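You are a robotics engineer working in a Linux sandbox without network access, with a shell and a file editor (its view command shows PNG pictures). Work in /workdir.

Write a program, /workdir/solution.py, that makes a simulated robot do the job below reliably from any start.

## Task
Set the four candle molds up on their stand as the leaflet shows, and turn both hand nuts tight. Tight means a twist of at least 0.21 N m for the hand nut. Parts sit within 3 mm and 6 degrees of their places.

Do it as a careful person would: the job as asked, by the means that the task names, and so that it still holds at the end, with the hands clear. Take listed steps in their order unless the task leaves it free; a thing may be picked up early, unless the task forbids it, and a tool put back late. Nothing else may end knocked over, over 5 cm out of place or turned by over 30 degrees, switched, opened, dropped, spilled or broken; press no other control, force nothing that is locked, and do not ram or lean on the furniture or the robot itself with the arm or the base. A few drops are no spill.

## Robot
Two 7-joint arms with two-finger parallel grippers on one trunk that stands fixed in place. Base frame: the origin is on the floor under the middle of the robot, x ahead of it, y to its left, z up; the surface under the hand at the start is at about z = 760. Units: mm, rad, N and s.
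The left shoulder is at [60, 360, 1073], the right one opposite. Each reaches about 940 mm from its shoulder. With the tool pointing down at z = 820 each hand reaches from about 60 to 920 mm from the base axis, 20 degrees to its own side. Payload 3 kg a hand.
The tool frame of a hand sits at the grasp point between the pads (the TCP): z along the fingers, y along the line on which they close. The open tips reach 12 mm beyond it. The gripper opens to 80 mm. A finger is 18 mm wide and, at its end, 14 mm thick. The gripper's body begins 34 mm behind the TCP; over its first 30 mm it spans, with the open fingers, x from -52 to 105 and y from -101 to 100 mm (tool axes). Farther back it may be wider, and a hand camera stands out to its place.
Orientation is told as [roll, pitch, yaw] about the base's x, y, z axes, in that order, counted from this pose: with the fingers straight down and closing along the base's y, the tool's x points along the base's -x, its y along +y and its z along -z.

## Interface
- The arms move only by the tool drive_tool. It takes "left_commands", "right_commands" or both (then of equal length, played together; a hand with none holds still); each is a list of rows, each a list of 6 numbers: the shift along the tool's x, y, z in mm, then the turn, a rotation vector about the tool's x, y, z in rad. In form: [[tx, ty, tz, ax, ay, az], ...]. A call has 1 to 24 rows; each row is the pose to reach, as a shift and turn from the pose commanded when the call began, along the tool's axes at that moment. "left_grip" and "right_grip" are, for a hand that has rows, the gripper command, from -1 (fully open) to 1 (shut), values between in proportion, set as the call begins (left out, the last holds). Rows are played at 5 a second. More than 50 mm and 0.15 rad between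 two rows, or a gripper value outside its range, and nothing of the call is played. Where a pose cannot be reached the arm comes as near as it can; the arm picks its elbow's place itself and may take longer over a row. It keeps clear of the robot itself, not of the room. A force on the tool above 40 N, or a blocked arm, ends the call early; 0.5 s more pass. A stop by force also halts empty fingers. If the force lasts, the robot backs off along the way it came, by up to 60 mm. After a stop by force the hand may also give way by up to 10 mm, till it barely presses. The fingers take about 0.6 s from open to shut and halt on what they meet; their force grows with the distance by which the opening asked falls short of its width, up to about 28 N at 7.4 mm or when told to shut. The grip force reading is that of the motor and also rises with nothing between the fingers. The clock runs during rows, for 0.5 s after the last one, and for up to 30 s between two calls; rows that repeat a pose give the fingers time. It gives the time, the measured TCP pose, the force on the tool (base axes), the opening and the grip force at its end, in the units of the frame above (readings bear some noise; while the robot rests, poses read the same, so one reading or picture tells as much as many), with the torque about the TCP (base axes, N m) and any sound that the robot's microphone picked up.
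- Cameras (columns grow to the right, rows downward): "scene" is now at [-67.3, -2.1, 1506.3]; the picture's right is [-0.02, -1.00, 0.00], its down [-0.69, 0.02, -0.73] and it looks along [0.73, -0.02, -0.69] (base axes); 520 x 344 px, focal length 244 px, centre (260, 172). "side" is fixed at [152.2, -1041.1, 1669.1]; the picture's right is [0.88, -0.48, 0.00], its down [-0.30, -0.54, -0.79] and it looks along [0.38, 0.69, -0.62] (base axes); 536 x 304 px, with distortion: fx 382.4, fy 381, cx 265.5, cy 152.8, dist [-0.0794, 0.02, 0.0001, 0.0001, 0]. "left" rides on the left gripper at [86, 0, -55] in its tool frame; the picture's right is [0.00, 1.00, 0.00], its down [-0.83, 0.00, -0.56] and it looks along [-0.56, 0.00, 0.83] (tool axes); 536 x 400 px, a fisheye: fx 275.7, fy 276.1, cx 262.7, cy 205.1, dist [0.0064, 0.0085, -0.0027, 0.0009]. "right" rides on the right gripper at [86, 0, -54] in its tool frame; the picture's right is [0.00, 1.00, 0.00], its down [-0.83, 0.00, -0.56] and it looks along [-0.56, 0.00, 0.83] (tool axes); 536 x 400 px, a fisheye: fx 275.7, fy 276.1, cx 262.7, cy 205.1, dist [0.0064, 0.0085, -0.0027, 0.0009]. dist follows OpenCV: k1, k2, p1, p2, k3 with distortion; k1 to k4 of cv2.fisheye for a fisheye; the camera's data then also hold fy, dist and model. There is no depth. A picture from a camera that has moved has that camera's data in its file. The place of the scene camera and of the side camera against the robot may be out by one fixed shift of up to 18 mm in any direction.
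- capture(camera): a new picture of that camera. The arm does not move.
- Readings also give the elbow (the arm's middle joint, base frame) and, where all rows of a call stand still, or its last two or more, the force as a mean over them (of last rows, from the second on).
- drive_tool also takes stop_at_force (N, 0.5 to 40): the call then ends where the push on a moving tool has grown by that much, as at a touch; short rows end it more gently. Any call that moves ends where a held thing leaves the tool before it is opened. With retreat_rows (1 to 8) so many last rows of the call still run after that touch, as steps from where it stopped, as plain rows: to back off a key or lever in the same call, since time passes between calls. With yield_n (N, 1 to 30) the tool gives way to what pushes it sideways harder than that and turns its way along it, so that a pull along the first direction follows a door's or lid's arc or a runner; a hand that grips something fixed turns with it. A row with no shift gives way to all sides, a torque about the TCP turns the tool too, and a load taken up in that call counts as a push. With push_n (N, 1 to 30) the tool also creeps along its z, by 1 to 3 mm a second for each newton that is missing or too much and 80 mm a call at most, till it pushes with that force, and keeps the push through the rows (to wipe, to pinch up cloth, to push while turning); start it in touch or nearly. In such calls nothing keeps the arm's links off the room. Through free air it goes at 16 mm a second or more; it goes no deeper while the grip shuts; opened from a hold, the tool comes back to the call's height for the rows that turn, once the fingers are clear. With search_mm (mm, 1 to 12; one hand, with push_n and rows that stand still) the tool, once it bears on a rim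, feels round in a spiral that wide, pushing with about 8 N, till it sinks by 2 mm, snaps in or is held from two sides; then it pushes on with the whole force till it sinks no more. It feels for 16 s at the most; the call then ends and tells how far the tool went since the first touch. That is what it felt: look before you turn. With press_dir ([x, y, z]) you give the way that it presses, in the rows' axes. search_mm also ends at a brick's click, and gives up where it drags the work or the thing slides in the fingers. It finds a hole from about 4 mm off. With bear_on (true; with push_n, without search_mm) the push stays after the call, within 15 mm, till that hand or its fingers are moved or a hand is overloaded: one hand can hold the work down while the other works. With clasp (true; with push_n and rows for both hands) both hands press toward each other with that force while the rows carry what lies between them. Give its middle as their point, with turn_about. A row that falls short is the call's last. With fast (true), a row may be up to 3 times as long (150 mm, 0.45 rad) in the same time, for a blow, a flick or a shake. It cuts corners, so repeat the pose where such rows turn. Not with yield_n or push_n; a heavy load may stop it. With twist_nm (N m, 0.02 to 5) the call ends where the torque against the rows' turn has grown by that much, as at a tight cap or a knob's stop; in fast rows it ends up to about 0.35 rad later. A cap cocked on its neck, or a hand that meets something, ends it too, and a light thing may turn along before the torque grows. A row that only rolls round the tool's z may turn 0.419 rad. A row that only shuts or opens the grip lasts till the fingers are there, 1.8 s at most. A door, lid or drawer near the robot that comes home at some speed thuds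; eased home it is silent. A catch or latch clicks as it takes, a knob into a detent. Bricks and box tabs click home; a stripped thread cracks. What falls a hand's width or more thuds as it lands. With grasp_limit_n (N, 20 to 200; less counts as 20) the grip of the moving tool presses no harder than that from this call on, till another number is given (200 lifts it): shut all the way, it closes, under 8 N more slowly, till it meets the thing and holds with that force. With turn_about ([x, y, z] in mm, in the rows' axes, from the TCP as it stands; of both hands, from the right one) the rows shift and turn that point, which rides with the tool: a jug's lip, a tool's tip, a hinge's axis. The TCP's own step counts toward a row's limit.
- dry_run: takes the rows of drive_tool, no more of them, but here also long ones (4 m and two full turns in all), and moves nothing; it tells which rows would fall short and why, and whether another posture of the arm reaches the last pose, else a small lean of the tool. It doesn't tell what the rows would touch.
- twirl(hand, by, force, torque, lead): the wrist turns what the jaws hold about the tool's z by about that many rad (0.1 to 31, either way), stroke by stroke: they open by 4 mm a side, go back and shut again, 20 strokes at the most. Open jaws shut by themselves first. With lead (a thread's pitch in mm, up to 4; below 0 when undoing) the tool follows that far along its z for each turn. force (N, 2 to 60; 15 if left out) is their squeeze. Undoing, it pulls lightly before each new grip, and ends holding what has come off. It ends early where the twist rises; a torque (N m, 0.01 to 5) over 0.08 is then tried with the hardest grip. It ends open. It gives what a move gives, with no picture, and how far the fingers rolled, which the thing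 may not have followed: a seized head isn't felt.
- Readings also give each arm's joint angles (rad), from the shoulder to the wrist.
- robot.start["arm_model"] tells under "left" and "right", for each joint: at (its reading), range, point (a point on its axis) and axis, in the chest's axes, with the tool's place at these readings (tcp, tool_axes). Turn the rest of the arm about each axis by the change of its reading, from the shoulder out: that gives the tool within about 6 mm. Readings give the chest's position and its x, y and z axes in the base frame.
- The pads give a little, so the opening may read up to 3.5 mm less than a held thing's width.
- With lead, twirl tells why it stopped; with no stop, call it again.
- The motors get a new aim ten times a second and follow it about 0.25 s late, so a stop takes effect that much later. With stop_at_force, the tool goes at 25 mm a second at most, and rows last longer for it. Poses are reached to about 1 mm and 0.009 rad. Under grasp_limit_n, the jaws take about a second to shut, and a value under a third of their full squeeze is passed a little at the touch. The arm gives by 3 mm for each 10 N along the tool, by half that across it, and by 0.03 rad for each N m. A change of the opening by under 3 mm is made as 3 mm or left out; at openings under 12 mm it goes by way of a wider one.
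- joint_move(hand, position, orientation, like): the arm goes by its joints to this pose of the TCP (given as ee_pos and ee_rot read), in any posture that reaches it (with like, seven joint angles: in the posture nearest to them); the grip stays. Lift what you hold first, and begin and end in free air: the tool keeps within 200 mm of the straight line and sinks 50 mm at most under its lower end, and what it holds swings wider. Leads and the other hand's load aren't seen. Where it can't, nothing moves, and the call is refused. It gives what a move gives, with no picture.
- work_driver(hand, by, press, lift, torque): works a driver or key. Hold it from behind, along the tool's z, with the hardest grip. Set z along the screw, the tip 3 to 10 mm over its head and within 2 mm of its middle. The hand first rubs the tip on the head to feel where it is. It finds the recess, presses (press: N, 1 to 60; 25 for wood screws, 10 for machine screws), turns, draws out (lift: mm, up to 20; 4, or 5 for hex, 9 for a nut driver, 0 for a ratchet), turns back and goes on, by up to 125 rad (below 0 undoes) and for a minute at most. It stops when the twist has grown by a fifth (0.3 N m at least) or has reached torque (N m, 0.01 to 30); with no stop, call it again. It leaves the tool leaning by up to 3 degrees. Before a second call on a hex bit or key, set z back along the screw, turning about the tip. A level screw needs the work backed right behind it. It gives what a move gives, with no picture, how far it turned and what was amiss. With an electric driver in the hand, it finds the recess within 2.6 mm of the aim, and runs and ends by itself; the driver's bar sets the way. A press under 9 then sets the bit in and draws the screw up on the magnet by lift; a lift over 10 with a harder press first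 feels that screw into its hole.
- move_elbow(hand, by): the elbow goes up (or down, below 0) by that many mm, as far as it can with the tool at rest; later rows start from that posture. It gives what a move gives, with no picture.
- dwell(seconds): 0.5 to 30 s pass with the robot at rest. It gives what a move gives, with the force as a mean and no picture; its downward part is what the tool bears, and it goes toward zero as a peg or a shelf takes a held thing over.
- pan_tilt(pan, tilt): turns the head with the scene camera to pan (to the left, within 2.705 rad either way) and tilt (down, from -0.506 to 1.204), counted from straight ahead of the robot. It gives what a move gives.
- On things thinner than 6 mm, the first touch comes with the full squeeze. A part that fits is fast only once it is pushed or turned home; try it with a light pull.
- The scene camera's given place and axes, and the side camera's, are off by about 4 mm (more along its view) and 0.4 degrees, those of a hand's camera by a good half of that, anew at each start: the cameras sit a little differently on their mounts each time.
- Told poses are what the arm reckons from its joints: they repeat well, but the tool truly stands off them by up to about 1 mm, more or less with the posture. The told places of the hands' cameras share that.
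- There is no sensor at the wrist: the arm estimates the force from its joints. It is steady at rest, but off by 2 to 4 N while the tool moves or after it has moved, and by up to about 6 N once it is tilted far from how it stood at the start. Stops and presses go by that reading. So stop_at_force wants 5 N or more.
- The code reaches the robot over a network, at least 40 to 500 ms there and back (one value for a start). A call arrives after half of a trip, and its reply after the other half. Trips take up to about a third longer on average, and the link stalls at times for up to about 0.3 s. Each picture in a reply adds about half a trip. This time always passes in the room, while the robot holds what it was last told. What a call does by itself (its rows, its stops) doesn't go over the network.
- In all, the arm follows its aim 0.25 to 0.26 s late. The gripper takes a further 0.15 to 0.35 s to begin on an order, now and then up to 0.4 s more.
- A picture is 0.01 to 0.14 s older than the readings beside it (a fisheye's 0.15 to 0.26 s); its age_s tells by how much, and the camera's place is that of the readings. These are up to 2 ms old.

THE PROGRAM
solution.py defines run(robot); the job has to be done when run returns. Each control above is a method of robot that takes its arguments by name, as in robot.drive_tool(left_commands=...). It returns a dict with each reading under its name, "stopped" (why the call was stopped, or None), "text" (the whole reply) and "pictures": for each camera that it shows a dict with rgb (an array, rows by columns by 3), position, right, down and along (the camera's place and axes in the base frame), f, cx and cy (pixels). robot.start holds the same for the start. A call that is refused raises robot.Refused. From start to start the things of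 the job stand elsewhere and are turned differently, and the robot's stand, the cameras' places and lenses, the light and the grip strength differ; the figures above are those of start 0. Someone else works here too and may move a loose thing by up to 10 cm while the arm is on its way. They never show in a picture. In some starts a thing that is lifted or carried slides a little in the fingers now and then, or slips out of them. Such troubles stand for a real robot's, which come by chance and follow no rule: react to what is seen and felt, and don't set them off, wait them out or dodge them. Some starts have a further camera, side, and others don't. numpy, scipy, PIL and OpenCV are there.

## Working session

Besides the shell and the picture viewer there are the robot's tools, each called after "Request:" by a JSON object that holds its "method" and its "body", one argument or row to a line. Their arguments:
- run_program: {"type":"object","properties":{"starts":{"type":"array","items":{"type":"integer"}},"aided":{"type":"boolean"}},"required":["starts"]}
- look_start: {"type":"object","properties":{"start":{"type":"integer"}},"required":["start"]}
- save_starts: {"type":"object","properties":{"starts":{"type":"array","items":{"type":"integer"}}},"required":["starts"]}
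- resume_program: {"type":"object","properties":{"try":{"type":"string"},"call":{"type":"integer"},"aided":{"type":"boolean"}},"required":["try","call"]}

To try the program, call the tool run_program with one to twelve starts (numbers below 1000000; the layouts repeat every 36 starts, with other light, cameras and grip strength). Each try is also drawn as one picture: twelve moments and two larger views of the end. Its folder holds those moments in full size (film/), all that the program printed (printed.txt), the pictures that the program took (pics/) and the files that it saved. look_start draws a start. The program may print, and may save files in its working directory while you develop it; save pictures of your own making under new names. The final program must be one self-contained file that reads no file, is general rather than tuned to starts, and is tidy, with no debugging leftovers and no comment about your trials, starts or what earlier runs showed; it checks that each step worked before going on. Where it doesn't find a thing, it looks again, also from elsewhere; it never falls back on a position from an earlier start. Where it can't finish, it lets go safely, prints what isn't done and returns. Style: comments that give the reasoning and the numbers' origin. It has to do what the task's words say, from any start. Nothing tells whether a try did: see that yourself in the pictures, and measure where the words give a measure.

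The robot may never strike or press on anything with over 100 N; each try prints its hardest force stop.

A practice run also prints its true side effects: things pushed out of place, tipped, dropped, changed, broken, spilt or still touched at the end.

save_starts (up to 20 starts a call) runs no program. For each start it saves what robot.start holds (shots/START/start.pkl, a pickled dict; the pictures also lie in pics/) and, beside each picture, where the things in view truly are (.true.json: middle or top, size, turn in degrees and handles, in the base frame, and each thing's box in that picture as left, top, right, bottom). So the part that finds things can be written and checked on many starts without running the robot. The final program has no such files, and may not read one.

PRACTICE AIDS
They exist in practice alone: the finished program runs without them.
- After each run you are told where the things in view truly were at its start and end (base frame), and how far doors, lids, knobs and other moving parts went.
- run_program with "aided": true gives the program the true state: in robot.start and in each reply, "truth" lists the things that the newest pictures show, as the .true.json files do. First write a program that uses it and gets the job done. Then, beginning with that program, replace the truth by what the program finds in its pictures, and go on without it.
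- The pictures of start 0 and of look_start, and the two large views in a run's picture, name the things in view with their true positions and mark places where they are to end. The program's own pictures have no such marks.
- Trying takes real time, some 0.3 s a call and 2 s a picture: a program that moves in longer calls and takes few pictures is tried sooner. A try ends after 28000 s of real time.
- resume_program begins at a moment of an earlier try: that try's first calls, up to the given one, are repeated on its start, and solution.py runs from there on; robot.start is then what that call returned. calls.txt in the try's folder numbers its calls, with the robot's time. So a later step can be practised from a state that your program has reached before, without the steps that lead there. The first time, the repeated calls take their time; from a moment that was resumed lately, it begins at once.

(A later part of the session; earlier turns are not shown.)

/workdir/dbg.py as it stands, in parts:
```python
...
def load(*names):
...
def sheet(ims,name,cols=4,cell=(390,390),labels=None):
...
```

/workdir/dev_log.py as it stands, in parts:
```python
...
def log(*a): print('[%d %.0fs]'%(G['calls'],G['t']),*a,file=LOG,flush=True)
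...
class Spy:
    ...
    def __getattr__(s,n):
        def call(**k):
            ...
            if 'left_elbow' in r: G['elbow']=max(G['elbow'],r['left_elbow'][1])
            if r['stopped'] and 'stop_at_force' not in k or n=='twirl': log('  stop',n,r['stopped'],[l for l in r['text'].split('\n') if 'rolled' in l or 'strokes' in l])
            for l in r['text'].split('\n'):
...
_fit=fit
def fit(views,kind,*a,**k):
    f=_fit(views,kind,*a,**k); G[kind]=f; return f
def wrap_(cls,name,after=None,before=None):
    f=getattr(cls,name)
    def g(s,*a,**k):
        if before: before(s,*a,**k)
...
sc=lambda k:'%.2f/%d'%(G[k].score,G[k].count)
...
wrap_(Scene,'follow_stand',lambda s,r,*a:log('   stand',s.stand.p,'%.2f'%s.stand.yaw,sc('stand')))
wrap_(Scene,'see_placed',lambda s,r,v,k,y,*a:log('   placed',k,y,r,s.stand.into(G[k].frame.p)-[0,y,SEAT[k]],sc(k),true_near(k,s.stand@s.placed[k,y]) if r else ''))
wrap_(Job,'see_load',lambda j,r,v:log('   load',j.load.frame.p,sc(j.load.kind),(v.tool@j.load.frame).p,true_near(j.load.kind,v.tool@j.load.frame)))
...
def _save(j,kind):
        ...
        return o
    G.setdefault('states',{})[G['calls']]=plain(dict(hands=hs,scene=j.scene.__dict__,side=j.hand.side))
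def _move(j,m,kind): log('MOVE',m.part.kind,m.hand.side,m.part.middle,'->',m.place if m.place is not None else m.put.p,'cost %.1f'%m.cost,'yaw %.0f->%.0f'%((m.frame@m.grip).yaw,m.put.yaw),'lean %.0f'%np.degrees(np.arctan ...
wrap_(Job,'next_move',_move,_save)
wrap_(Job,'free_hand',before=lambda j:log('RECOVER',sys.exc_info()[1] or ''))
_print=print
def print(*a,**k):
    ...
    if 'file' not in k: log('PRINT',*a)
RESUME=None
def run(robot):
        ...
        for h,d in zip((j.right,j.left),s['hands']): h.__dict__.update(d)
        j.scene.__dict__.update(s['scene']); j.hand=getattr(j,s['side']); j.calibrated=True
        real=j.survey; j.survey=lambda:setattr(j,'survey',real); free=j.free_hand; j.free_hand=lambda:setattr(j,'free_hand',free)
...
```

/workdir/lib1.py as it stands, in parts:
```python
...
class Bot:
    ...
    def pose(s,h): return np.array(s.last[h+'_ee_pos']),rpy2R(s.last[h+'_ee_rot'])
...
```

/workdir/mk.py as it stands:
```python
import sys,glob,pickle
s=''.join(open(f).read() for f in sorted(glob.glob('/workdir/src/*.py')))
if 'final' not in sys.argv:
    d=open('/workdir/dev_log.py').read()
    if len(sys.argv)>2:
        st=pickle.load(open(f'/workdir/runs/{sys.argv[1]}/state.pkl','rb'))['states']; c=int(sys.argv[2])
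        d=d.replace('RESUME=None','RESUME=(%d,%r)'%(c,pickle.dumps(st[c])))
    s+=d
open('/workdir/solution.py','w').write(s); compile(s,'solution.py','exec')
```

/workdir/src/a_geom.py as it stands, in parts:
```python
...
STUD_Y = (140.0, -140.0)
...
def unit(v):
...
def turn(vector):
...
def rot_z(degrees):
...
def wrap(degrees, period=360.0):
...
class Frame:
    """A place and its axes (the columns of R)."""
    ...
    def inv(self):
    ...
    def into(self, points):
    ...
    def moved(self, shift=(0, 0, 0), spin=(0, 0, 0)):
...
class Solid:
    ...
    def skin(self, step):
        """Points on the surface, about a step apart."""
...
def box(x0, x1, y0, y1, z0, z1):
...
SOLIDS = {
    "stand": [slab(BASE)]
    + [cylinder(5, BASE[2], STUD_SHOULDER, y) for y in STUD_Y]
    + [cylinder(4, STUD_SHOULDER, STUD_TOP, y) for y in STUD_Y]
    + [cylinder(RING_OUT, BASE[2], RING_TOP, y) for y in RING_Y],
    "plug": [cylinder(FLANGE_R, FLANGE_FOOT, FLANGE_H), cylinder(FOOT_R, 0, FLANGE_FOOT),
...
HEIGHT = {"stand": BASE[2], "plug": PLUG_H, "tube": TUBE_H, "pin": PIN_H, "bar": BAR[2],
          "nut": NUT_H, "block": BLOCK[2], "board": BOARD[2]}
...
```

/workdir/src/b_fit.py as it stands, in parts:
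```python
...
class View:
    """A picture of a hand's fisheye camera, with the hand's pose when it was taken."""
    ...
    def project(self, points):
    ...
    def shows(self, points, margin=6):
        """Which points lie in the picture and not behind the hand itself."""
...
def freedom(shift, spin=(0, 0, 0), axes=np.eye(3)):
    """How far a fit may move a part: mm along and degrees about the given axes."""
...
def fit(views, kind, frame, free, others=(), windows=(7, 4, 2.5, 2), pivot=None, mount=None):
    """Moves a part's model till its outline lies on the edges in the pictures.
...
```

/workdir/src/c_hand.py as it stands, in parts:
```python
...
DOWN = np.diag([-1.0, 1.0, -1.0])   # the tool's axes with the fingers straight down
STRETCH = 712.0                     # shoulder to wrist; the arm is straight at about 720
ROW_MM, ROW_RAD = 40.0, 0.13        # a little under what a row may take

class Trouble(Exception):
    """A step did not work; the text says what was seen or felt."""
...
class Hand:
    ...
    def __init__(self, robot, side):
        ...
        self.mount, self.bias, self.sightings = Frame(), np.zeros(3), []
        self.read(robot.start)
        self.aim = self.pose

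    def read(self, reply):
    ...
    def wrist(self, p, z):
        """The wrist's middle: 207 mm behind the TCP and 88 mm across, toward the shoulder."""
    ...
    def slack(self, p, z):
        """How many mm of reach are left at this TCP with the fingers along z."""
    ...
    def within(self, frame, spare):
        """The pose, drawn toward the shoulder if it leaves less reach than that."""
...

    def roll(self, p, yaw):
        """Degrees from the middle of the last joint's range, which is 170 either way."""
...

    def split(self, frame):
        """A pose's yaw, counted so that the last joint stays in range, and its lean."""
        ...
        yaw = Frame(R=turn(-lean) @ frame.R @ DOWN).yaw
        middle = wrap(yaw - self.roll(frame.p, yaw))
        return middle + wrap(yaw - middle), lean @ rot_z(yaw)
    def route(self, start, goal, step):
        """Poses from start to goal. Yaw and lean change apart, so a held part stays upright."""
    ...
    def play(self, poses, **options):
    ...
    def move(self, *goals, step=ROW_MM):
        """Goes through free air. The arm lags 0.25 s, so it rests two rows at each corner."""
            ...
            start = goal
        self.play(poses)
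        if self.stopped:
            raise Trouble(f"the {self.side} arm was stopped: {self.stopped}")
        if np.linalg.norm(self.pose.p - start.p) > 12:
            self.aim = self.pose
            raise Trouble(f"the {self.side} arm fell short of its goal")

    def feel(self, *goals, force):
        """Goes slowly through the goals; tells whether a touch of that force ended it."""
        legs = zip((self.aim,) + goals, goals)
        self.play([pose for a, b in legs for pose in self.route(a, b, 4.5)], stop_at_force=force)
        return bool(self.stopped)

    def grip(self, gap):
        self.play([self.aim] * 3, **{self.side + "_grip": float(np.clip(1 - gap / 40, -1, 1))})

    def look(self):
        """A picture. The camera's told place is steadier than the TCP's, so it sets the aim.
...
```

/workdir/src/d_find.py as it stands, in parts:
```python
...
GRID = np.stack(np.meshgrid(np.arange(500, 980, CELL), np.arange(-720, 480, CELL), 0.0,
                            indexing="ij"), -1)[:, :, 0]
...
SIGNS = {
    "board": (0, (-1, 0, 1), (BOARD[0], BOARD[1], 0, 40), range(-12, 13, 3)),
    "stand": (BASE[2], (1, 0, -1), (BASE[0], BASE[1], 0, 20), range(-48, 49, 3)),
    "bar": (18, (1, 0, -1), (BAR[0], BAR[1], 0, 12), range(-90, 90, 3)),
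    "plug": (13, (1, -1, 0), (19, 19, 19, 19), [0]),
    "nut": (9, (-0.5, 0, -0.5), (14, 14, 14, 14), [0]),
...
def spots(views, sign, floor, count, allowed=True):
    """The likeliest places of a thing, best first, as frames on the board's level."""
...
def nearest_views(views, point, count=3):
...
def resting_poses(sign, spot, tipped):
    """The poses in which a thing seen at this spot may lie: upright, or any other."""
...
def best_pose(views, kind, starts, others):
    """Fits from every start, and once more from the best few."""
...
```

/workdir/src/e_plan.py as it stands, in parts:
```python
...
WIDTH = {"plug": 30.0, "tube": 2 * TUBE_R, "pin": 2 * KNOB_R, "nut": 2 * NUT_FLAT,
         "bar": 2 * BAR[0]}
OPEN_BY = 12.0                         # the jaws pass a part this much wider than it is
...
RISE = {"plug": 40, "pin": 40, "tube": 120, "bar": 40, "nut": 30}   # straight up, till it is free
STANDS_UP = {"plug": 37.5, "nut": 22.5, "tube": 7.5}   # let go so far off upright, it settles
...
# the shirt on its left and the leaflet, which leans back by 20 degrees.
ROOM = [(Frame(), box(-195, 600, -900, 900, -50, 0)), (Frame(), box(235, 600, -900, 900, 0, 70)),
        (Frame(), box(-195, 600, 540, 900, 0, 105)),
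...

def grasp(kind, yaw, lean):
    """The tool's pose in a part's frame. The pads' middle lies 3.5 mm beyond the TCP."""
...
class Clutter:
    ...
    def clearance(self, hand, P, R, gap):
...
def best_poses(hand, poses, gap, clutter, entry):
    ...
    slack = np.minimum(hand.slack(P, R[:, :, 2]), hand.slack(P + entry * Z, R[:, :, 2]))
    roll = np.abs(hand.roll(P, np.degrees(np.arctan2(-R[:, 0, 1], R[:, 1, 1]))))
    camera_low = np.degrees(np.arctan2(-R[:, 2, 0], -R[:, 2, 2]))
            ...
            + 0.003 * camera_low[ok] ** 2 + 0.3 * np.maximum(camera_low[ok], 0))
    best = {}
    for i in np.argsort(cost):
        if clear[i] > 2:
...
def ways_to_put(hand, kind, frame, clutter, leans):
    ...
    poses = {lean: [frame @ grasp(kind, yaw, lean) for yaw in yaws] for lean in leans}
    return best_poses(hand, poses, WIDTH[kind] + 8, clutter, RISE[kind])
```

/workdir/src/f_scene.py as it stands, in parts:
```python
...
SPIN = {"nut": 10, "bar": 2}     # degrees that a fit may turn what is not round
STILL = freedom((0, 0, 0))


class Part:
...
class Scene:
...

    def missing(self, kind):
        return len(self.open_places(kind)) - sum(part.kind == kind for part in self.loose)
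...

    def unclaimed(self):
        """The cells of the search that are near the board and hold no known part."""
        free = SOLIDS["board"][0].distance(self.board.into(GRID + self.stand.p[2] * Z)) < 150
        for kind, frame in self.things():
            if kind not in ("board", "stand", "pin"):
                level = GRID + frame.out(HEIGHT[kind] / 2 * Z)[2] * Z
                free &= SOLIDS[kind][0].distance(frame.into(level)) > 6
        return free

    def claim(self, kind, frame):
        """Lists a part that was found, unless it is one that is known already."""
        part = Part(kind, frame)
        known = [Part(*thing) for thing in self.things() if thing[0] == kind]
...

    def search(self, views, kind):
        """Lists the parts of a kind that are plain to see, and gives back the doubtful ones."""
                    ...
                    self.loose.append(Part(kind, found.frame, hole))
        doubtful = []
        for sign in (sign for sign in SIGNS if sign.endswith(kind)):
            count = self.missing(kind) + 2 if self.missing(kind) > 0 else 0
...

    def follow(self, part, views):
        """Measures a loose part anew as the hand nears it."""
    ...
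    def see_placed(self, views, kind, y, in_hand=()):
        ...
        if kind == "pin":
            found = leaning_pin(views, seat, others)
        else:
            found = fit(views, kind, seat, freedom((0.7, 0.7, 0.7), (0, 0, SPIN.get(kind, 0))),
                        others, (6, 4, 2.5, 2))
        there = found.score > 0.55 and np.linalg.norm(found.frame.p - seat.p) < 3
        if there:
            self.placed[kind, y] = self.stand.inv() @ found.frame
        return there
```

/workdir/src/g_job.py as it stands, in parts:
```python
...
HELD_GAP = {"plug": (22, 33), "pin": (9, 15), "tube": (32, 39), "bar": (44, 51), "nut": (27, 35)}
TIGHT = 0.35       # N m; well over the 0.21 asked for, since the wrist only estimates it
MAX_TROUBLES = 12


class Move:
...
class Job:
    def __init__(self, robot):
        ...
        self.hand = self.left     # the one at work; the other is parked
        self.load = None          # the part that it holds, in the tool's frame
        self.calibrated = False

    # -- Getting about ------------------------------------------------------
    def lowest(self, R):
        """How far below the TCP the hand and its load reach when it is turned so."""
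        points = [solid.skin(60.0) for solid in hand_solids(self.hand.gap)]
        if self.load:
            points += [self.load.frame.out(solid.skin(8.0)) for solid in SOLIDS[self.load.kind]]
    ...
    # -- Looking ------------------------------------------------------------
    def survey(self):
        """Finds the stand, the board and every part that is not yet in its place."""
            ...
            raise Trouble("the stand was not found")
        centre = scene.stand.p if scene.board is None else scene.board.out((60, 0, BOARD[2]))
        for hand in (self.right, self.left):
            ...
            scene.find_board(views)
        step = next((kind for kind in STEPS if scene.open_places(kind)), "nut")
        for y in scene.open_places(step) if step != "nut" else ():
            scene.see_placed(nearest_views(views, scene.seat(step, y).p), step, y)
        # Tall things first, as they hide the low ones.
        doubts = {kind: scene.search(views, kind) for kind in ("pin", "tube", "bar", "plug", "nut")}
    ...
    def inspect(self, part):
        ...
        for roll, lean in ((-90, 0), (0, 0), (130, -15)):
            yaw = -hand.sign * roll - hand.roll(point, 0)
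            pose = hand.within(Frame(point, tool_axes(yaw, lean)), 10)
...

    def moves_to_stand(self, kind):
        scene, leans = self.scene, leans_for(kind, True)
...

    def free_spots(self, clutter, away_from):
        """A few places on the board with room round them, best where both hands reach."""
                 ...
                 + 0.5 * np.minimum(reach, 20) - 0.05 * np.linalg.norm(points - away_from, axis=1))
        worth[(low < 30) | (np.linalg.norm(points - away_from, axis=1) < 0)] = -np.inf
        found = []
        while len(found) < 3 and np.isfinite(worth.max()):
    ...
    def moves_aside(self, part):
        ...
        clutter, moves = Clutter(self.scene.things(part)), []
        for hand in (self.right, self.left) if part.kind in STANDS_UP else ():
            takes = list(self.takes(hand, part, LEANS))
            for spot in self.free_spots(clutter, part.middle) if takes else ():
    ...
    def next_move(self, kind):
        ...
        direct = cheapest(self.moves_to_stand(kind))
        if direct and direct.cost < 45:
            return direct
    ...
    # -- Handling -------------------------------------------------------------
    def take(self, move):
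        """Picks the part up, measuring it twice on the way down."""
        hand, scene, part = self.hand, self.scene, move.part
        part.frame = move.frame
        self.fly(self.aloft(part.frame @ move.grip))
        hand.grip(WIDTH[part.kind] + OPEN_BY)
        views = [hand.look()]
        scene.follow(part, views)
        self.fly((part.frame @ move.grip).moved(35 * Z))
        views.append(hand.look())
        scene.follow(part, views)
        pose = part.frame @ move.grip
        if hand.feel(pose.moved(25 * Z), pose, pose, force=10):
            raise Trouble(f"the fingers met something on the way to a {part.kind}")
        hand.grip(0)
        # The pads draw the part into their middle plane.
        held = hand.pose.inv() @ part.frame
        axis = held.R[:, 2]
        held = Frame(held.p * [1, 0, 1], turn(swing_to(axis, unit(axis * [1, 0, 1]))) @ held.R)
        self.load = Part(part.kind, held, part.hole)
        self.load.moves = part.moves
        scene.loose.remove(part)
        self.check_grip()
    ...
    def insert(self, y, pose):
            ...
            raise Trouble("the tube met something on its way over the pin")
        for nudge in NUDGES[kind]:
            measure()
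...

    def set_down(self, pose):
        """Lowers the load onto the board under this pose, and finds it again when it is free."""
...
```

```bash
cd /workdir && cat > rv.py <<'E'
# views and states of a run, for offline work
from dbg import *
import sys,time,glob,os,json
g=load(*sorted(os.path.basename(f) for f in glob.glob('/workdir/src/*.py'))); globals().update(g)
np.set_printoptions(precision=1,suppress=True,linewidth=200)
def back(o):
    if isinstance(o,tuple) and o and isinstance(o[0],str) and o[0]=='F': return Frame(o[1],o[2])
    if isinstance(o,tuple) and o and isinstance(o[0],str) and o[0]=='P': p=Part.__new__(Part); p.__dict__.update(back(o[1])); return p
    if isinstance(o,dict): return {k:back(v) for k,v in o.items()}
    if isinstance(o,(list,tuple)): return type(o)(back(v) for v in o)
    return o
class Run:
    def __init__(s,name):
        s.d=glob.glob('/workdir/runs/%s*'%name)[0]; st=pickle.load(open(s.d+'/state.pkl','rb')); s.states=st['states'] or {}
        fs=sorted((f for f in glob.glob(s.d+'/pics/*.png') if not os.path.basename(f).startswith('000')),key=lambda f:int(os.path.basename(f).split('_')[0]))
        s.meta=st['views']; s.files=fs[-len(s.meta):] if len(fs)>=len(s.meta) else fs
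        s.mounts={m['side']:Frame(*m['mount']) for m in s.meta}
    def views(s,a,b=None):
        out=[]
        for m,f in zip(s.meta,s.files):
            if a<=m['call']<=(b or a):
                p=json.load(open(f[:-4]+'.json')); p['rgb']=np.array(Image.open(f).convert('RGB'))
                v=View(p,Frame(*m['tool']),m['gap'],s.mounts[m['side']]); v.call=m['call']; v.side=m['side']; out.append(v)
        return out
    def scene(s,call):
        c=max(k for k in s.states if k<=call); sc=Scene(); sc.__dict__.update(back(s.states[c])['scene']); return sc
E
cat > t15.py <<'E'
from rv import *
r=Run('013'); print(len(r.meta),len(r.files))
for a,b in((433,463),(489,516)):
    V=r.views(a,b); sc=r.scene(428); sc.loose=[]; print([v.call for v in V])
    for sp in spots(V,'nut',sc.stand.p[2],5,sc.unclaimed()):
        near=nearest_views(V,sp.p+9*Z,4); f=best_pose(near,'nut',resting_poses('nut',sp,False),sc.things()); print(sp.p,[v.call for v in near],f.score,f.count)
    p=np.array([665,-14,782.]); ims=[]
    for v in V:
        if v.shows(p)[0]:
            c=v.project(p).astype(int); ims.append(np.clip(v.rgb[max(c[1]-40,0):c[1]+40,max(c[0]-40,0):c[0]+40],0,255).astype(np.uint8))
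    sheet(ims,'v/a%d.png'%a,6,(200,200))
E
python3 t15.py
```

```text
320 320
[434, 439, 442, 444, 446, 448, 450, 452, 456, 458, 460, 462]
[513.5 229.5 773.7] [460, 452] 0.18181818181818182 154
[669.5 -12.  773.7] [434, 462, 458, 442] 0.98125 320
[566.   24.  773.7] [434, 458, 460, 439] 0.22641509433962265 318
[ 900.5 -339.   773.7] [448, 444, 452, 446] 0.2236842105263158 304
[ 660.5 -208.5  773.7] [442, 434, 444, 439] 0.3763440860215054 279
[493, 496, 498, 500, 502, 504, 506, 510, 512, 514, 516]
[512.  231.  773.7] [514, 506] 0.16339869281045752 153
[ 963.5 -343.5  773.7] [502, 498, 506, 500] 0.2598684210526316 304
[668.  -18.  773.7] [516, 496, 512, 514] 0.95625 320
[ 651.5 -208.5  773.7] [496, 498, 493, 500] 0.3524904214559387 261
[ 900.5 -337.5  773.7] [502, 498, 506, 500] 0.18666666666666668 300
```

```bash
cd /workdir && python3 - <<'E'
p='src/c_hand.py'; s=open(p).read()
old=s[s.index("    def roll(self, p, yaw):"):s.index("    def split(self, frame):")]
new='''    def roll(self, p, R):
        """Degrees from the middle of the last joint's range, with the elbow on top."""
        line = self.wrist(p, R[..., 2]) - self.shoulder
        span = np.linalg.norm(line, axis=-1, keepdims=True)
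        along, up = line / span, unit(Z - line * line[..., 2:] / span ** 2)
        ahead = (span ** 2 + FOREARM ** 2 - UPPER_ARM ** 2) / (2 * span)
        forearm = ahead * along - np.sqrt(np.maximum(FOREARM ** 2 - ahead ** 2, 0)) * up
        x, y = ((forearm * R[..., i]).sum(-1) for i in (0, 1))
        return wrap(np.degrees(np.arctan2(-y, -x)) + 45 * self.sign)

'''
s=s.replace(old,new)
s=s.replace("middle = wrap(yaw - self.roll(frame.p, yaw))","middle = -self.roll(frame.p, DOWN)")
s=s.replace('''STRETCH = 712.0                     # shoulder to wrist; the arm is straight at about 720
''','''UPPER_ARM, FOREARM = 326.6, 392.8   # from the arm's model in robot.start
STRETCH = UPPER_ARM + FOREARM - 6   # the most that is asked from shoulder to wrist
''')
open(p,'w').write(s)
p='src/e_plan.py'; s=open(p).read()
s=s.replace("roll = np.abs(hand.roll(P, np.degrees(np.arctan2(-R[:, 0, 1], R[:, 1, 1]))))","roll = np.abs(hand.roll(P, R))")
open(p,'w').write(s)
p='src/g_job.py'; s=open(p).read()
s=s.replace("hand.roll(point, 0)","hand.roll(point, DOWN)")
open(p,'w').write(s)
E
cat > t14.py <<'E'
from rv import *
import t8
np.set_printoptions(precision=0,suppress=True,linewidth=200)
j=Job(t8.Rob); base=[('board',Frame([740,-160,760])),('stand',Frame([800,-160,772]))]
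c=Clutter(base)
for h in(j.left,):
  for lean in [-60,-52.5,-45,-37.5,-33,-30,25,27.5,30,32.5,35]:
    ys=np.arange(0,360,5)
    poses=[Frame([875,54,772])@grasp('plug',y,lean) for y in ys]
    P,R=np.array([f.p for f in poses]),np.array([f.R for f in poses]); sl=h.slack(P,R[:,:,2]); roll=h.roll(P,R); cl=c.clearance(h,P,R,42)
    o=' '.join('%d:s%.0f,r%.0f,c%.0f'%(ys[i],sl[i],roll[i],cl[i]) for i in range(len(ys)) if sl[i]>-5 and cl[i]>-12)
    if o: print(h.side,lean,o)
E
python3 t14.py; python3 lay.py | sed -n 34p; grep -l dry_run runs/*/calls.txt; grep -h -i -A8 "dry" runs/003_start0/printed.txt | head -30
```

```text
left -60 110:s3,r129,c8 115:s12,r127,c8 120:s18,r126,c8 125:s23,r124,c8 130:s27,r123,c8 135:s29,r120,c8 140:s29,r116,c7 145:s28,r109,c-1 150:s27,r95,c-5 155:s25,r71,c-9 165:s25,r13,c-12
left -52.5 110:s1,r138,c14 115:s9,r138,c15 120:s16,r138,c15 125:s21,r139,c16 130:s25,r141,c17 135:s27,r143,c11 140:s29,r145,c3 145:s29,r150,c-1 150:s29,r157,c-6 155:s29,r175,c-9 160:s29,r-126,c-11
left -45 110:s-3,r148,c14 115:s5,r149,c15 120:s11,r151,c15 125:s16,r154,c16 130:s20,r158,c15 135:s23,r163,c6 140:s25,r170,c0 145:s27,r180,c-4 150:s28,r-168,c-6 155:s28,r-152,c-9 160:s28,r-133,c-12
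left -37.5 115:s-2,r160,c14 120:s3,r163,c14 125:s8,r167,c15 130:s12,r172,c9 135:s16,r178,c1 140:s18,r-174,c-3 145:s20,r-166,c-4 150:s21,r-156,c-6 155:s22,r-145,c-9
left -33 120:s-2,r169,c14 125:s2,r173,c15 130:s6,r179,c6 135:s9,r-175,c1 140:s12,r-168,c-3 145:s14,r-160,c-4 150:s15,r-152,c-6 155:s16,r-143,c-9
left -30 125:s-2,r177,c12 130:s1,r-178,c4 135:s4,r-172,c-0 140:s7,r-165,c-3 145:s9,r-158,c-4 150:s10,r-150,c-6 155:s11,r-142,c-9
left 25 315:s-5,r13,c-2 320:s-3,r19,c-3 325:s-1,r25,c-4 330:s0,r32,c-6 335:s1,r39,c-9 350:s0,r60,c-10
left 27.5 10:s-4,r86,c-11 310:s-3,r5,c2 315:s-0,r11,c-1 320:s2,r17,c-3 325:s4,r24,c-4 330:s6,r31,c-6 335:s6,r38,c-9 350:s5,r61,c-11
left 30 305:s-2,r-3,c12 310:s1,r2,c4 315:s4,r8,c-0 320:s7,r15,c-3 325:s9,r22,c-4 330:s10,r30,c-6 335:s11,r38,c-9
left 32.5 300:s-3,r-10,c13 305:s2,r-6,c13 310:s5,r-1,c5 315:s9,r5,c1 320:s11,r12,c-3 325:s13,r20,c-4 330:s14,r28,c-6 335:s15,r37,c-9
left 35 300:s0,r-14,c8 305:s5,r-9,c8 310:s9,r-4,c7 315:s12,r2,c1 320:s15,r9,c-3 325:s17,r17,c-4 330:s18,r26,c-6 335:s19,r36,c-9
33 L[608, 228, 1109] R[460, -724, 1102] board: bar:(670,-160,789,-90) nut:(639,-406)(700,-445) plug:(875,54)(737,192)(650,140)(593,-16) tube:(880,203)(865,130)(782,63)(795,130) pin:(811,-428)
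runs/003_start0/calls.txt
runs/004_start0/calls.txt
```

```bash
cd /workdir && cp -r src /tmp/src_v1 && python3 - <<'E'
def sub(p,old,new):
    s=open(p).read(); assert s.count(old)==1,(p,old,s.count(old)); open(p,'w').write(s.replace(old,new))
def between(p,a,b,new):
    s=open(p).read(); i=s.index(a); j=s.index(b,i) if b else len(s); open(p,'w').write(s[:i]+new+s[j:])
p='src/c_hand.py'
sub(p,'''        middle = -self.roll(frame.p, DOWN)
        return middle + wrap(yaw - middle), lean @ rot_z(yaw)
''','''        about = self.roll(frame.p, frame.R) - self.roll(frame.p, DOWN)
        return about + wrap(yaw - about), lean @ rot_z(yaw)
''')
sub(p,'''        self.read(robot.start)
''','''        self.shunned = []     # poses that the arm did not get to
        self.read(robot.start)
''')
between(p,"        self.play(poses)\n        if self.stopped:","    def grip(self, gap):",'''        self.play(poses)
        if self.stopped or np.linalg.norm(self.pose.p - start.p) > 8:
            self.aim = self.pose
            self.shunned.append(start)
            raise Trouble(f"the {self.side} arm did not get to its goal: {self.stopped}")

    def feel(self, *goals, force):
        """Goes slowly through the goals; tells whether a touch of that force ended it."""
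        legs = zip((self.aim,) + goals, goals)
        poses = [pose for a, b in legs for pose in self.route(a, b, 4.5)]
        self.play(poses + poses[-1:] * 2, stop_at_force=force)
        if not self.stopped and np.linalg.norm(self.pose.p - self.aim.p) > 3:
            self.play([self.pose] * 2)      # held up with no stop: do not stay pressing
            return True
        return bool(self.stopped)

''')
p='src/e_plan.py'
sub(p,'''    best = {}
    for i in np.argsort(cost):''','''    for bad in hand.shunned:      # the same spot, and turned by under 25 degrees
        cost += 30 * ((np.linalg.norm((P[ok] - bad.p)[:, :2], axis=-1) < 30)
                      & ((R[ok] * bad.R).sum((1, 2)) > 1 + 2 * np.cos(np.radians(25))))
    best = {}
    for i in np.argsort(cost):''')
sub(p,'''    return best_poses(hand, poses, WIDTH[kind] + 8, clutter, RISE[kind])
''','''    return best_poses(hand, poses, WIDTH[kind] + OPEN_BY, clutter, RISE[kind])
''')
p='src/f_scene.py'
sub(p,"STILL = freedom((0, 0, 0))\n","")
between(p,"    def unclaimed(self):","    def claim(self",'''    def unclaimed(self):
        """The cells of the search that are on the desk near the board and hold no known part."""
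        cells = self.board.into(GRID + self.stand.p[2] * Z)
        free = (SOLIDS["board"][0].distance(cells) < 150) & (cells[..., 0] > DESK_EDGE)
        free &= LEAFLET[1].distance(LEAFLET[0].into(cells)) > 0
        for kind, frame in self.things():
            if kind not in ("board", "stand", "pin"):
                level = GRID + frame.out(HEIGHT[kind] / 2 * Z)[2] * Z
                free &= SOLIDS[kind][0].distance(frame.into(level)) > 6
        return free

''')
between(p,"        doubtful = []\n","    def follow(self",'''        if self.missing(kind) == 0:
            return []
        candidates = [(sign, spot, nearest_views(views, spot.p + SIGNS[sign][0] * Z, 4))
                      for sign in SIGNS if sign.endswith(kind) for spot in
                      spots(views, sign, self.stand.p[2], self.missing(kind) + 4, self.unclaimed())]
        fits = {}
        for tipped in (False, True):
            for i, (sign, spot, near) in enumerate(candidates):
                if self.missing(kind) > 0 and not (i in fits and fits[i].score > 0.85):
                    found = best_pose(near, kind, resting_poses(sign, spot, tipped), self.things())
                    if found and (i not in fits or found.merit > fits[i].merit):
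                        fits[i] = found
                    if i in fits and fits[i].score > (0.75 if tipped else 0.85):
                        if fits[i].frame.tilt < 1:
                            self.claim(kind, fits[i].frame)
        doubtful = [f for f in fits.values() if f.score > 0.35 and self.is_new(kind, f.frame)]
        return sorted(doubtful, key=lambda f: -f.score)

''')
between(p,"    def claim(self","    def search(self",'''    def is_new(self, kind, frame):
        known = [Part(*thing).middle for thing in self.things() if thing[0] == kind]
        middle = Part(kind, frame).middle
        return all(np.linalg.norm(other - middle) > 0.6 * WIDTH[kind] for other in known)

    def claim(self, kind, frame):
        if self.is_new(kind, frame):
            self.loose.append(Part(kind, frame))

''')
sub(p,'''            found = leaning_pin(views, seat, others)
        else:
''','''            found = leaning_pin(views, seat, others)
        elif kind == "nut":       # at any turn, and anywhere down its thread
            found = max((fit(views, kind, seat.moved(-down * Z, spin * Z),
                             freedom((0.3, 0.3, 2), (0, 0, 12)), others, (6, 4, 2.5, 2))
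                         for down in (1, 6) for spin in np.radians((0, 15, 30))),
                        key=lambda f: f.merit)
            seat = seat.moved(np.clip(found.frame.p[2] - seat.p[2], -8, 0) * Z)
        else:
''')
p='src/e_plan.py'
between(p,"ROOM = [","def grasp(kind",'''DESK_EDGE = -195.0
LEAFLET = Frame((175, 0, 0), turn(0.3 * Y)), box(0, 100, -225, 225, 0, 280)
ROOM = [(Frame(), box(DESK_EDGE, 600, -900, 900, -50, 0)),
        (Frame(), box(235, 600, -900, 900, 0, 70)),
        (Frame(), box(DESK_EDGE, 600, 540, 900, 0, 105)), LEAFLET]


''')
E
python3 - <<'E'
import pickle,glob,json
for f in sorted(glob.glob('/workdir/runs/013_start1/pics/*.true.json'))[:1]: print(f)
import os; print(os.listdir('/workdir/runs/013_start1/film'))
E
grep -n "rolled\|twist\|nut" /workdir/runs/012_start1/printed.txt | tail -12 | cut -c1-420
```

```text
['10_1851s.png', '11_2266s.png', '08_1280s.png', '04_303s.png', '00_0s.png', '09_1581s.png', '07_1034s.png', '02_116s.png', '03_187s.png', '01_71s.png', '05_483s.png', '06_714s.png']
```

```bash
cd /workdir && cat > ed.py <<'E'
def sub(p,old,new):
    p='/workdir/src/'+p; s=open(p).read(); assert s.count(old)==1,(p,old,s.count(old)); open(p,'w').write(s.replace(old,new))
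def between(p,a,b,new):
    p='/workdir/src/'+p; s=open(p).read(); i=s.index(a); j=s.index(b,i) if b else len(s); open(p,'w').write(s[:i]+new+s[j:])
E
python3 - <<'E'
from ed import *
sub('c_hand.py','''            self.shunned.append(start)
''','''            self.shunned += [start] * (self.gap > 5)     # a lost load is not the pose's fault
''')
sub('f_scene.py','''    def missing(self, kind):''','''    def step(self):
        """The kind of part whose turn it is, or None when all are on the stand."""
        return next((kind for kind in STEPS if self.open_places(kind)), None)

    def missing(self, kind):''')
p='g_job.py'
sub(p,'''TIGHT = 0.35       # N m; well over the 0.21 asked for, since the wrist only estimates it
MAX_TROUBLES = 12
''','''# Where to try when a part meets the rim of its place: steps along and across the camera's view,
# and their size in mm, which is about the play that the place leaves.
NUDGES = np.array([(0, 0), (0, 0), (1, 0), (-1, 0), (0, 1), (0, -1), (2, 0), (-2, 0)])
PLAY = {"plug": 1.5, "pin": 3.5, "tube": 1.5, "bar": 1.2, "nut": 1.2}
PITCH = 1.25       # mm, of the M8 studs
TIGHT = 0.35       # N m; well over the 0.21 asked for, since the wrist only estimates it
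MAX_TROUBLES = 10
''')
sub(p,'''        self.calibrated = False

''','''        self.calibrated = False
        # A nut that is tightened alone levers the bar's far end up. So one is only run down,
        # then both are tightened, and the first of them is tried once more.
        self.nut_turns = [(STUD_Y[0], False), (STUD_Y[1], True), (STUD_Y[0], True),
                          (STUD_Y[1], True)]

''')
between(p,"    def survey(self):","        centre = scene",'''    def find_stand(self):
        """Looks over the middle of the desk first, then to either side."""
        views = []
        for y in (-170, -30, -310) if self.hand is self.right else (-30, -130, 100):
            views.append(self.look_from((680, y, 1040), 0, -10))
            if self.scene.find_stand(views):
                return views
        raise Trouble("the stand was not found")

    def survey(self):
        """Finds the stand, the board and every part that is not yet in its place."""
        scene = self.scene
        scene.loose = []
        self.use(self.right)
        self.hand.grip(80)
        views = self.find_stand()
''')
between(p,"        step = next((kind","        # Tall things first",'''        step = scene.step()
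        for y in scene.open_places(step) if step else ():
            near = nearest_views(views, scene.seat(step, y).out(HEIGHT[step] / 2 * Z))
            scene.see_placed(near, step, y)
''')
between(p,"    def moves_to_stand(self","    def free_spots",'''    def puts(self, hands, kind, seats, leans, but=None):
        """All ways onto {place: seat}, as (cost, hand, place, lean, pose), the cheapest first."""
        clutter = Clutter(self.scene.things(but))
        ways = [(cost + 3 * abs(lean) * (kind == "nut"), hand, place, lean, pose)
                for hand in hands for place, seat in seats.items() for lean, (cost, pose) in
                ways_to_put(hand, kind, seat, clutter, leans).items()]
        return sorted(ways, key=lambda way: way[0])

    def moves_to_stand(self, kind):
        """Costs count from the cheapest way to put a part there, as that cannot be avoided."""
        scene, leans = self.scene, leans_for(kind, True)
        seats = {y: scene.seat(kind, y) for y in scene.open_places(kind)}
        puts = self.puts((self.right, self.left), kind, seats, leans)
        return [Move(cost + put_cost - puts[0][0], hand, part, frame, take, put, y)
                for hand in (self.right, self.left) if any(way[1] is hand for way in puts)
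                for part in scene.loose if part.kind == kind
                for lean, cost, frame, take in self.takes(hand, part, leans)
                for put_cost, put_hand, y, put_lean, put in puts
                if put_hand is hand and put_lean == lean]

''')
sub(p,"        worth[(low < 30) | (np.linalg.norm(points - away_from, axis=1) < 0)] = -np.inf\n","        worth[low < 30] = -np.inf\n")
s=open('src/'+p).read().replace("away_from","near"); open('src/'+p,'w').write(s)
sub(p,"        for hand in (self.right, self.left) if part.kind in STANDS_UP else ():\n","        for hand in (self.right, self.left) if part.kind in STANDS_UP and part.moves < 3 else ():\n")
sub(p,"direct.cost < 45:","direct.cost < 30:")
between(p,"    def take(self, move):","        hand.grip(0)\n",'''    def take(self, move):
        """Picks the part up, measuring it three times on the way down."""
        hand, scene, part, views = self.hand, self.scene, move.part, []

        def measure():
            views.append(hand.look())
            scene.follow(part, views)
            return part.frame @ move.grip

        part.frame = move.frame
        self.fly(self.aloft(part.frame @ move.grip))
        hand.grip(WIDTH[part.kind] + OPEN_BY)
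        self.fly(measure().moved(35 * Z))
        pose = measure()
        if hand.feel(pose.moved(25 * Z), pose, force=10):
            raise Trouble(f"the fingers met something on the way to a {part.kind}")
        if np.linalg.norm(measure().p - pose.p) > 3:
            raise Trouble(f"a {part.kind} has shifted between the fingers")
''')
sub(p,'''        self.load.moves = part.moves
''','''        self.load.moves, self.taken_from = part.moves, part.frame
''')
sub(p,'''        self.load = None          # the part that it holds, in the tool's frame
''','''        self.load = None          # the part that it holds, in the tool's frame
        self.taken_from = None
''')
sub(p,"        for nudge in NUDGES[kind]:","        for nudge in NUDGES * PLAY[kind]:")
between(p,"    def set_down(self, pose):",None,'''    def lower(self, pose):
        """Lowers the load till it touches down under this pose, and lets it go."""
        low = min((pose @ self.load.frame).out(solid.skin(4.0))[:, 2].min()
                  for solid in SOLIDS[self.load.kind])
        pose = pose.moved((self.scene.stand.p[2] - low) * Z)
        self.fly(pose.moved(22 * Z))
        self.check_grip()
        self.hand.feel(pose.moved(-5 * Z), force=5)
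        self.let_go()

    def set_aside(self, pose):
        """Stands the load on the board, and finds it again when it is free."""
        scene, load = self.scene, self.load
        self.lower(pose)
        spot = Frame((*Part(load.kind, pose @ load.frame).middle[:2], scene.stand.p[2]))
        starts = [start.moved((dx, dy, 0)) for start in resting_poses(load.kind, spot, False)
                  for dx, dy in ((0, 0), (6, 0), (-6, 0), (0, 6), (0, -6))]
        found = best_pose([self.hand.look()], load.kind, starts, scene.things())
        if found.score < 0.7:
            raise Trouble(f"the {load.kind} does not stand where it was set down")
        scene.loose.append(Part(load.kind, Frame((*found.frame.p[:2], spot.p[2]), found.frame.R)))
        scene.loose[-1].moves = load.moves + 1

    def ways_down(self, seats):
        """The ways onto these seats for the load, leaning in the fingers as it does now."""
        axis = self.load.frame.R[:, 2]
        lean = np.degrees(np.arctan2(-axis[0], -axis[2]))
        return self.puts([self.hand], self.load.kind, seats, [lean])

    def carry(self, move):
        scene, kind, y = self.scene, move.part.kind, move.place
        self.use(move.hand)
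        self.take(move)
        if y is None:
            return self.set_aside(move.put)
        try:
            self.insert(y, move.put)
        except Trouble as trouble:      # with the part still in hand, the stand may have moved
            self.check_grip()
            print("Trying again:", trouble)
            self.find_stand()
            ways = self.ways_down({y: scene.seat(kind, y) for y in scene.open_places(kind)})
            if not ways:
                raise
            _, _, y, _, pose = ways[0]
            self.insert(y, pose)
        self.let_go()
        self.see_in_place(kind, y)

    def see_in_place(self, kind, y):
        view = self.hand.look()
        self.scene.placed.pop((kind, y), None)
        self.scene.follow_stand([view], [(kind, self.scene.seat(kind, y))])
        if not self.scene.see_placed([view], kind, y):
            raise Trouble(f"the {kind} is not seen in its place")

    def twirl(self, by):
        """Turns the nut between the fingers; tells whether its twist rose to tight."""
        hand = self.hand
        while by > 1:
            reply = self.robot.twirl(hand=hand.side, by=float(min(by, 31)), force=20, torque=TIGHT,
                                     lead=PITCH)
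            hand.read(reply)
            hand.aim = hand.pose
            if hand.stopped:
                return "torque" in hand.stopped
            by -= max(reply["fingers rolled"], 1)
        return False

    def turn_nut(self, y, tight):
        """Turns a nut tight, or only runs it down to about a millimetre over the bar."""
        scene = self.scene

        def seat():
            return scene.stand @ Frame((0, y, scene.placed["nut", y].p[2]))

        ways = self.puts((self.right, self.left), "nut", {y: seat()}, leans_for("nut", True),
                         ("nut", y))
        if not ways:
            raise Trouble("no hand reaches a nut on its stud")
        _, hand, _, _, pose = ways[0]
        grip, done = seat().inv() @ pose, False
        self.use(hand)
        for _ in range(4):
            self.fly((seat() @ grip).moved(RISE["nut"] * Z))
            hand.grip(WIDTH["nut"] + OPEN_BY)
            self.see_in_place("nut", y)
            over = scene.placed["nut", y].p[2] - NUT_DOWN
            if over < 2 and (done or not tight):
                return
            if hand.feel((seat() @ grip).moved(20 * Z), seat() @ grip, force=10):
                raise Trouble("the fingers met something on the way to a nut")
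            done = self.twirl((over + (3 if tight else -1)) / PITCH * 2 * np.pi)
            hand.move(hand.aim.moved(RISE["nut"] * Z), step=15)
        raise Trouble("a nut does not come down tight")

    def free_hand(self):
        """Gets the hand up and empty. A bar goes back on its rests, the rest to a free spot."""
        hand = self.hand
        self.fly(self.aloft(hand.aim))
        if self.load and hand.gap > 5:
            seats = [self.taken_from] if self.load.kind == "bar" else self.free_spots(
                Clutter(self.scene.things()), hand.aim.p)
            ways = self.ways_down(dict(enumerate(seats)))
            self.lower(ways[0][-1] if ways else hand.within(self.holding(seats[0], hand.aim, 0), 5))
        self.load = None

    def work(self):
        troubles, lost = 0, True
        while troubles < MAX_TROUBLES:
            try:
                if lost:
                    self.free_hand()
                    self.survey()
                    lost = False
                if self.scene.step():
                    self.carry(self.next_move(self.scene.step()))
                elif self.nut_turns:
                    self.turn_nut(*self.nut_turns[0])
                    self.nut_turns.pop(0)
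                else:
                    break
            except (Trouble, self.robot.Refused) as trouble:
                print("Looking again:", trouble)
                troubles, lost = troubles + 1, True
        try:
            self.free_hand()
            self.park()
        except (Trouble, self.robot.Refused) as trouble:
            print("The hand is not parked:", trouble)
        undone = [f"{len(self.scene.open_places(kind))} {kind}(s) not in place" for kind in STEPS
                  if self.scene.open_places(kind)] + ["the nuts not tight"] * bool(self.nut_turns)
        print("Not done: " + ", ".join(undone) if undone else "Done.")


def run(robot):
    Job(robot).work()
''')
s=open('dev_log.py').read()
s=s.replace("wrap_(Job,'next_move',_move,_save)","wrap_(Job,'next_move',_move,_save)\nwrap_(Job,'turn_nut',before=lambda j,y,t:(_save(j,0),log('MOVE turn',y,t)))")
s=s.replace("side=j.hand.side))","side=j.hand.side,turns=j.nut_turns))").replace("j.calibrated=True","j.calibrated=True; j.nut_turns=s.get('turns',j.nut_turns)")
s=s.replace("if 'rolled' in l or 'strokes' in l])","if 'rolled' in l or 'strokes' in l],*([r[k['hand']+'_ee_pos'],r[k['hand']+'_torque']] if n=='twirl' else []))")
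s=s.replace("RESUME=None","MAX_TROUBLES=5\nRESUME=None")
s=s.replace("""def fit(views,kind,*a,**k):
    f=_fit(views,kind,*a,**k); G[kind]=f; return f""","""def fit(views,kind,*a,**k):
    f=_fit(views,kind,*a,**k); f.serial=G['n']=G.get('n',0)+1; G[kind]=f; return f
_lp=leaning_pin
def leaning_pin(*a):
    G['pin']=f=_lp(*a); return f""")
s=s.replace("s.stand.into(G[k].frame.p)-[0,y,SEAT[k]]","(s.placed[k,y].p if r else s.stand.into(G[k].frame.p))-[0,y,SEAT[k]]")
s=s.replace("wrap_(Job,'free_hand',before=lambda j:log('RECOVER',sys.exc_info()[1] or ''))\n","")
open('dev_log.py','w').write(s)
E
python3 t13.py 0 2 3 17 33; python3 mk.py
```

```text
0 0 37s  pl:l23/-45 pl:r23/-45 [tube l9>665,104] nu:r1/-0 nu:r1/-6
2 0 41s  [tube l6>635,60] [tube l0>725,45] pl:l28/-53 tu:r17/22 nu:r1/-0 nu:r1/-6
3 0 41s  pl:r16/-45 [tube l4>635,74] [tube l20>665,105] nu:r1/-0 nu:r1/-6
17 100 38s  pl:l18/-22 [tube l4>635,159] nu:r2/-0 [nut r9>620,-184] nu:l4/-0
33 0 43s  [tube l7>665,120] [tube l3>725,45] [tube l0>770,150] pl:l40/-45 [tube l6>650,134] nu:r1/-0 nu:r1/-6
```

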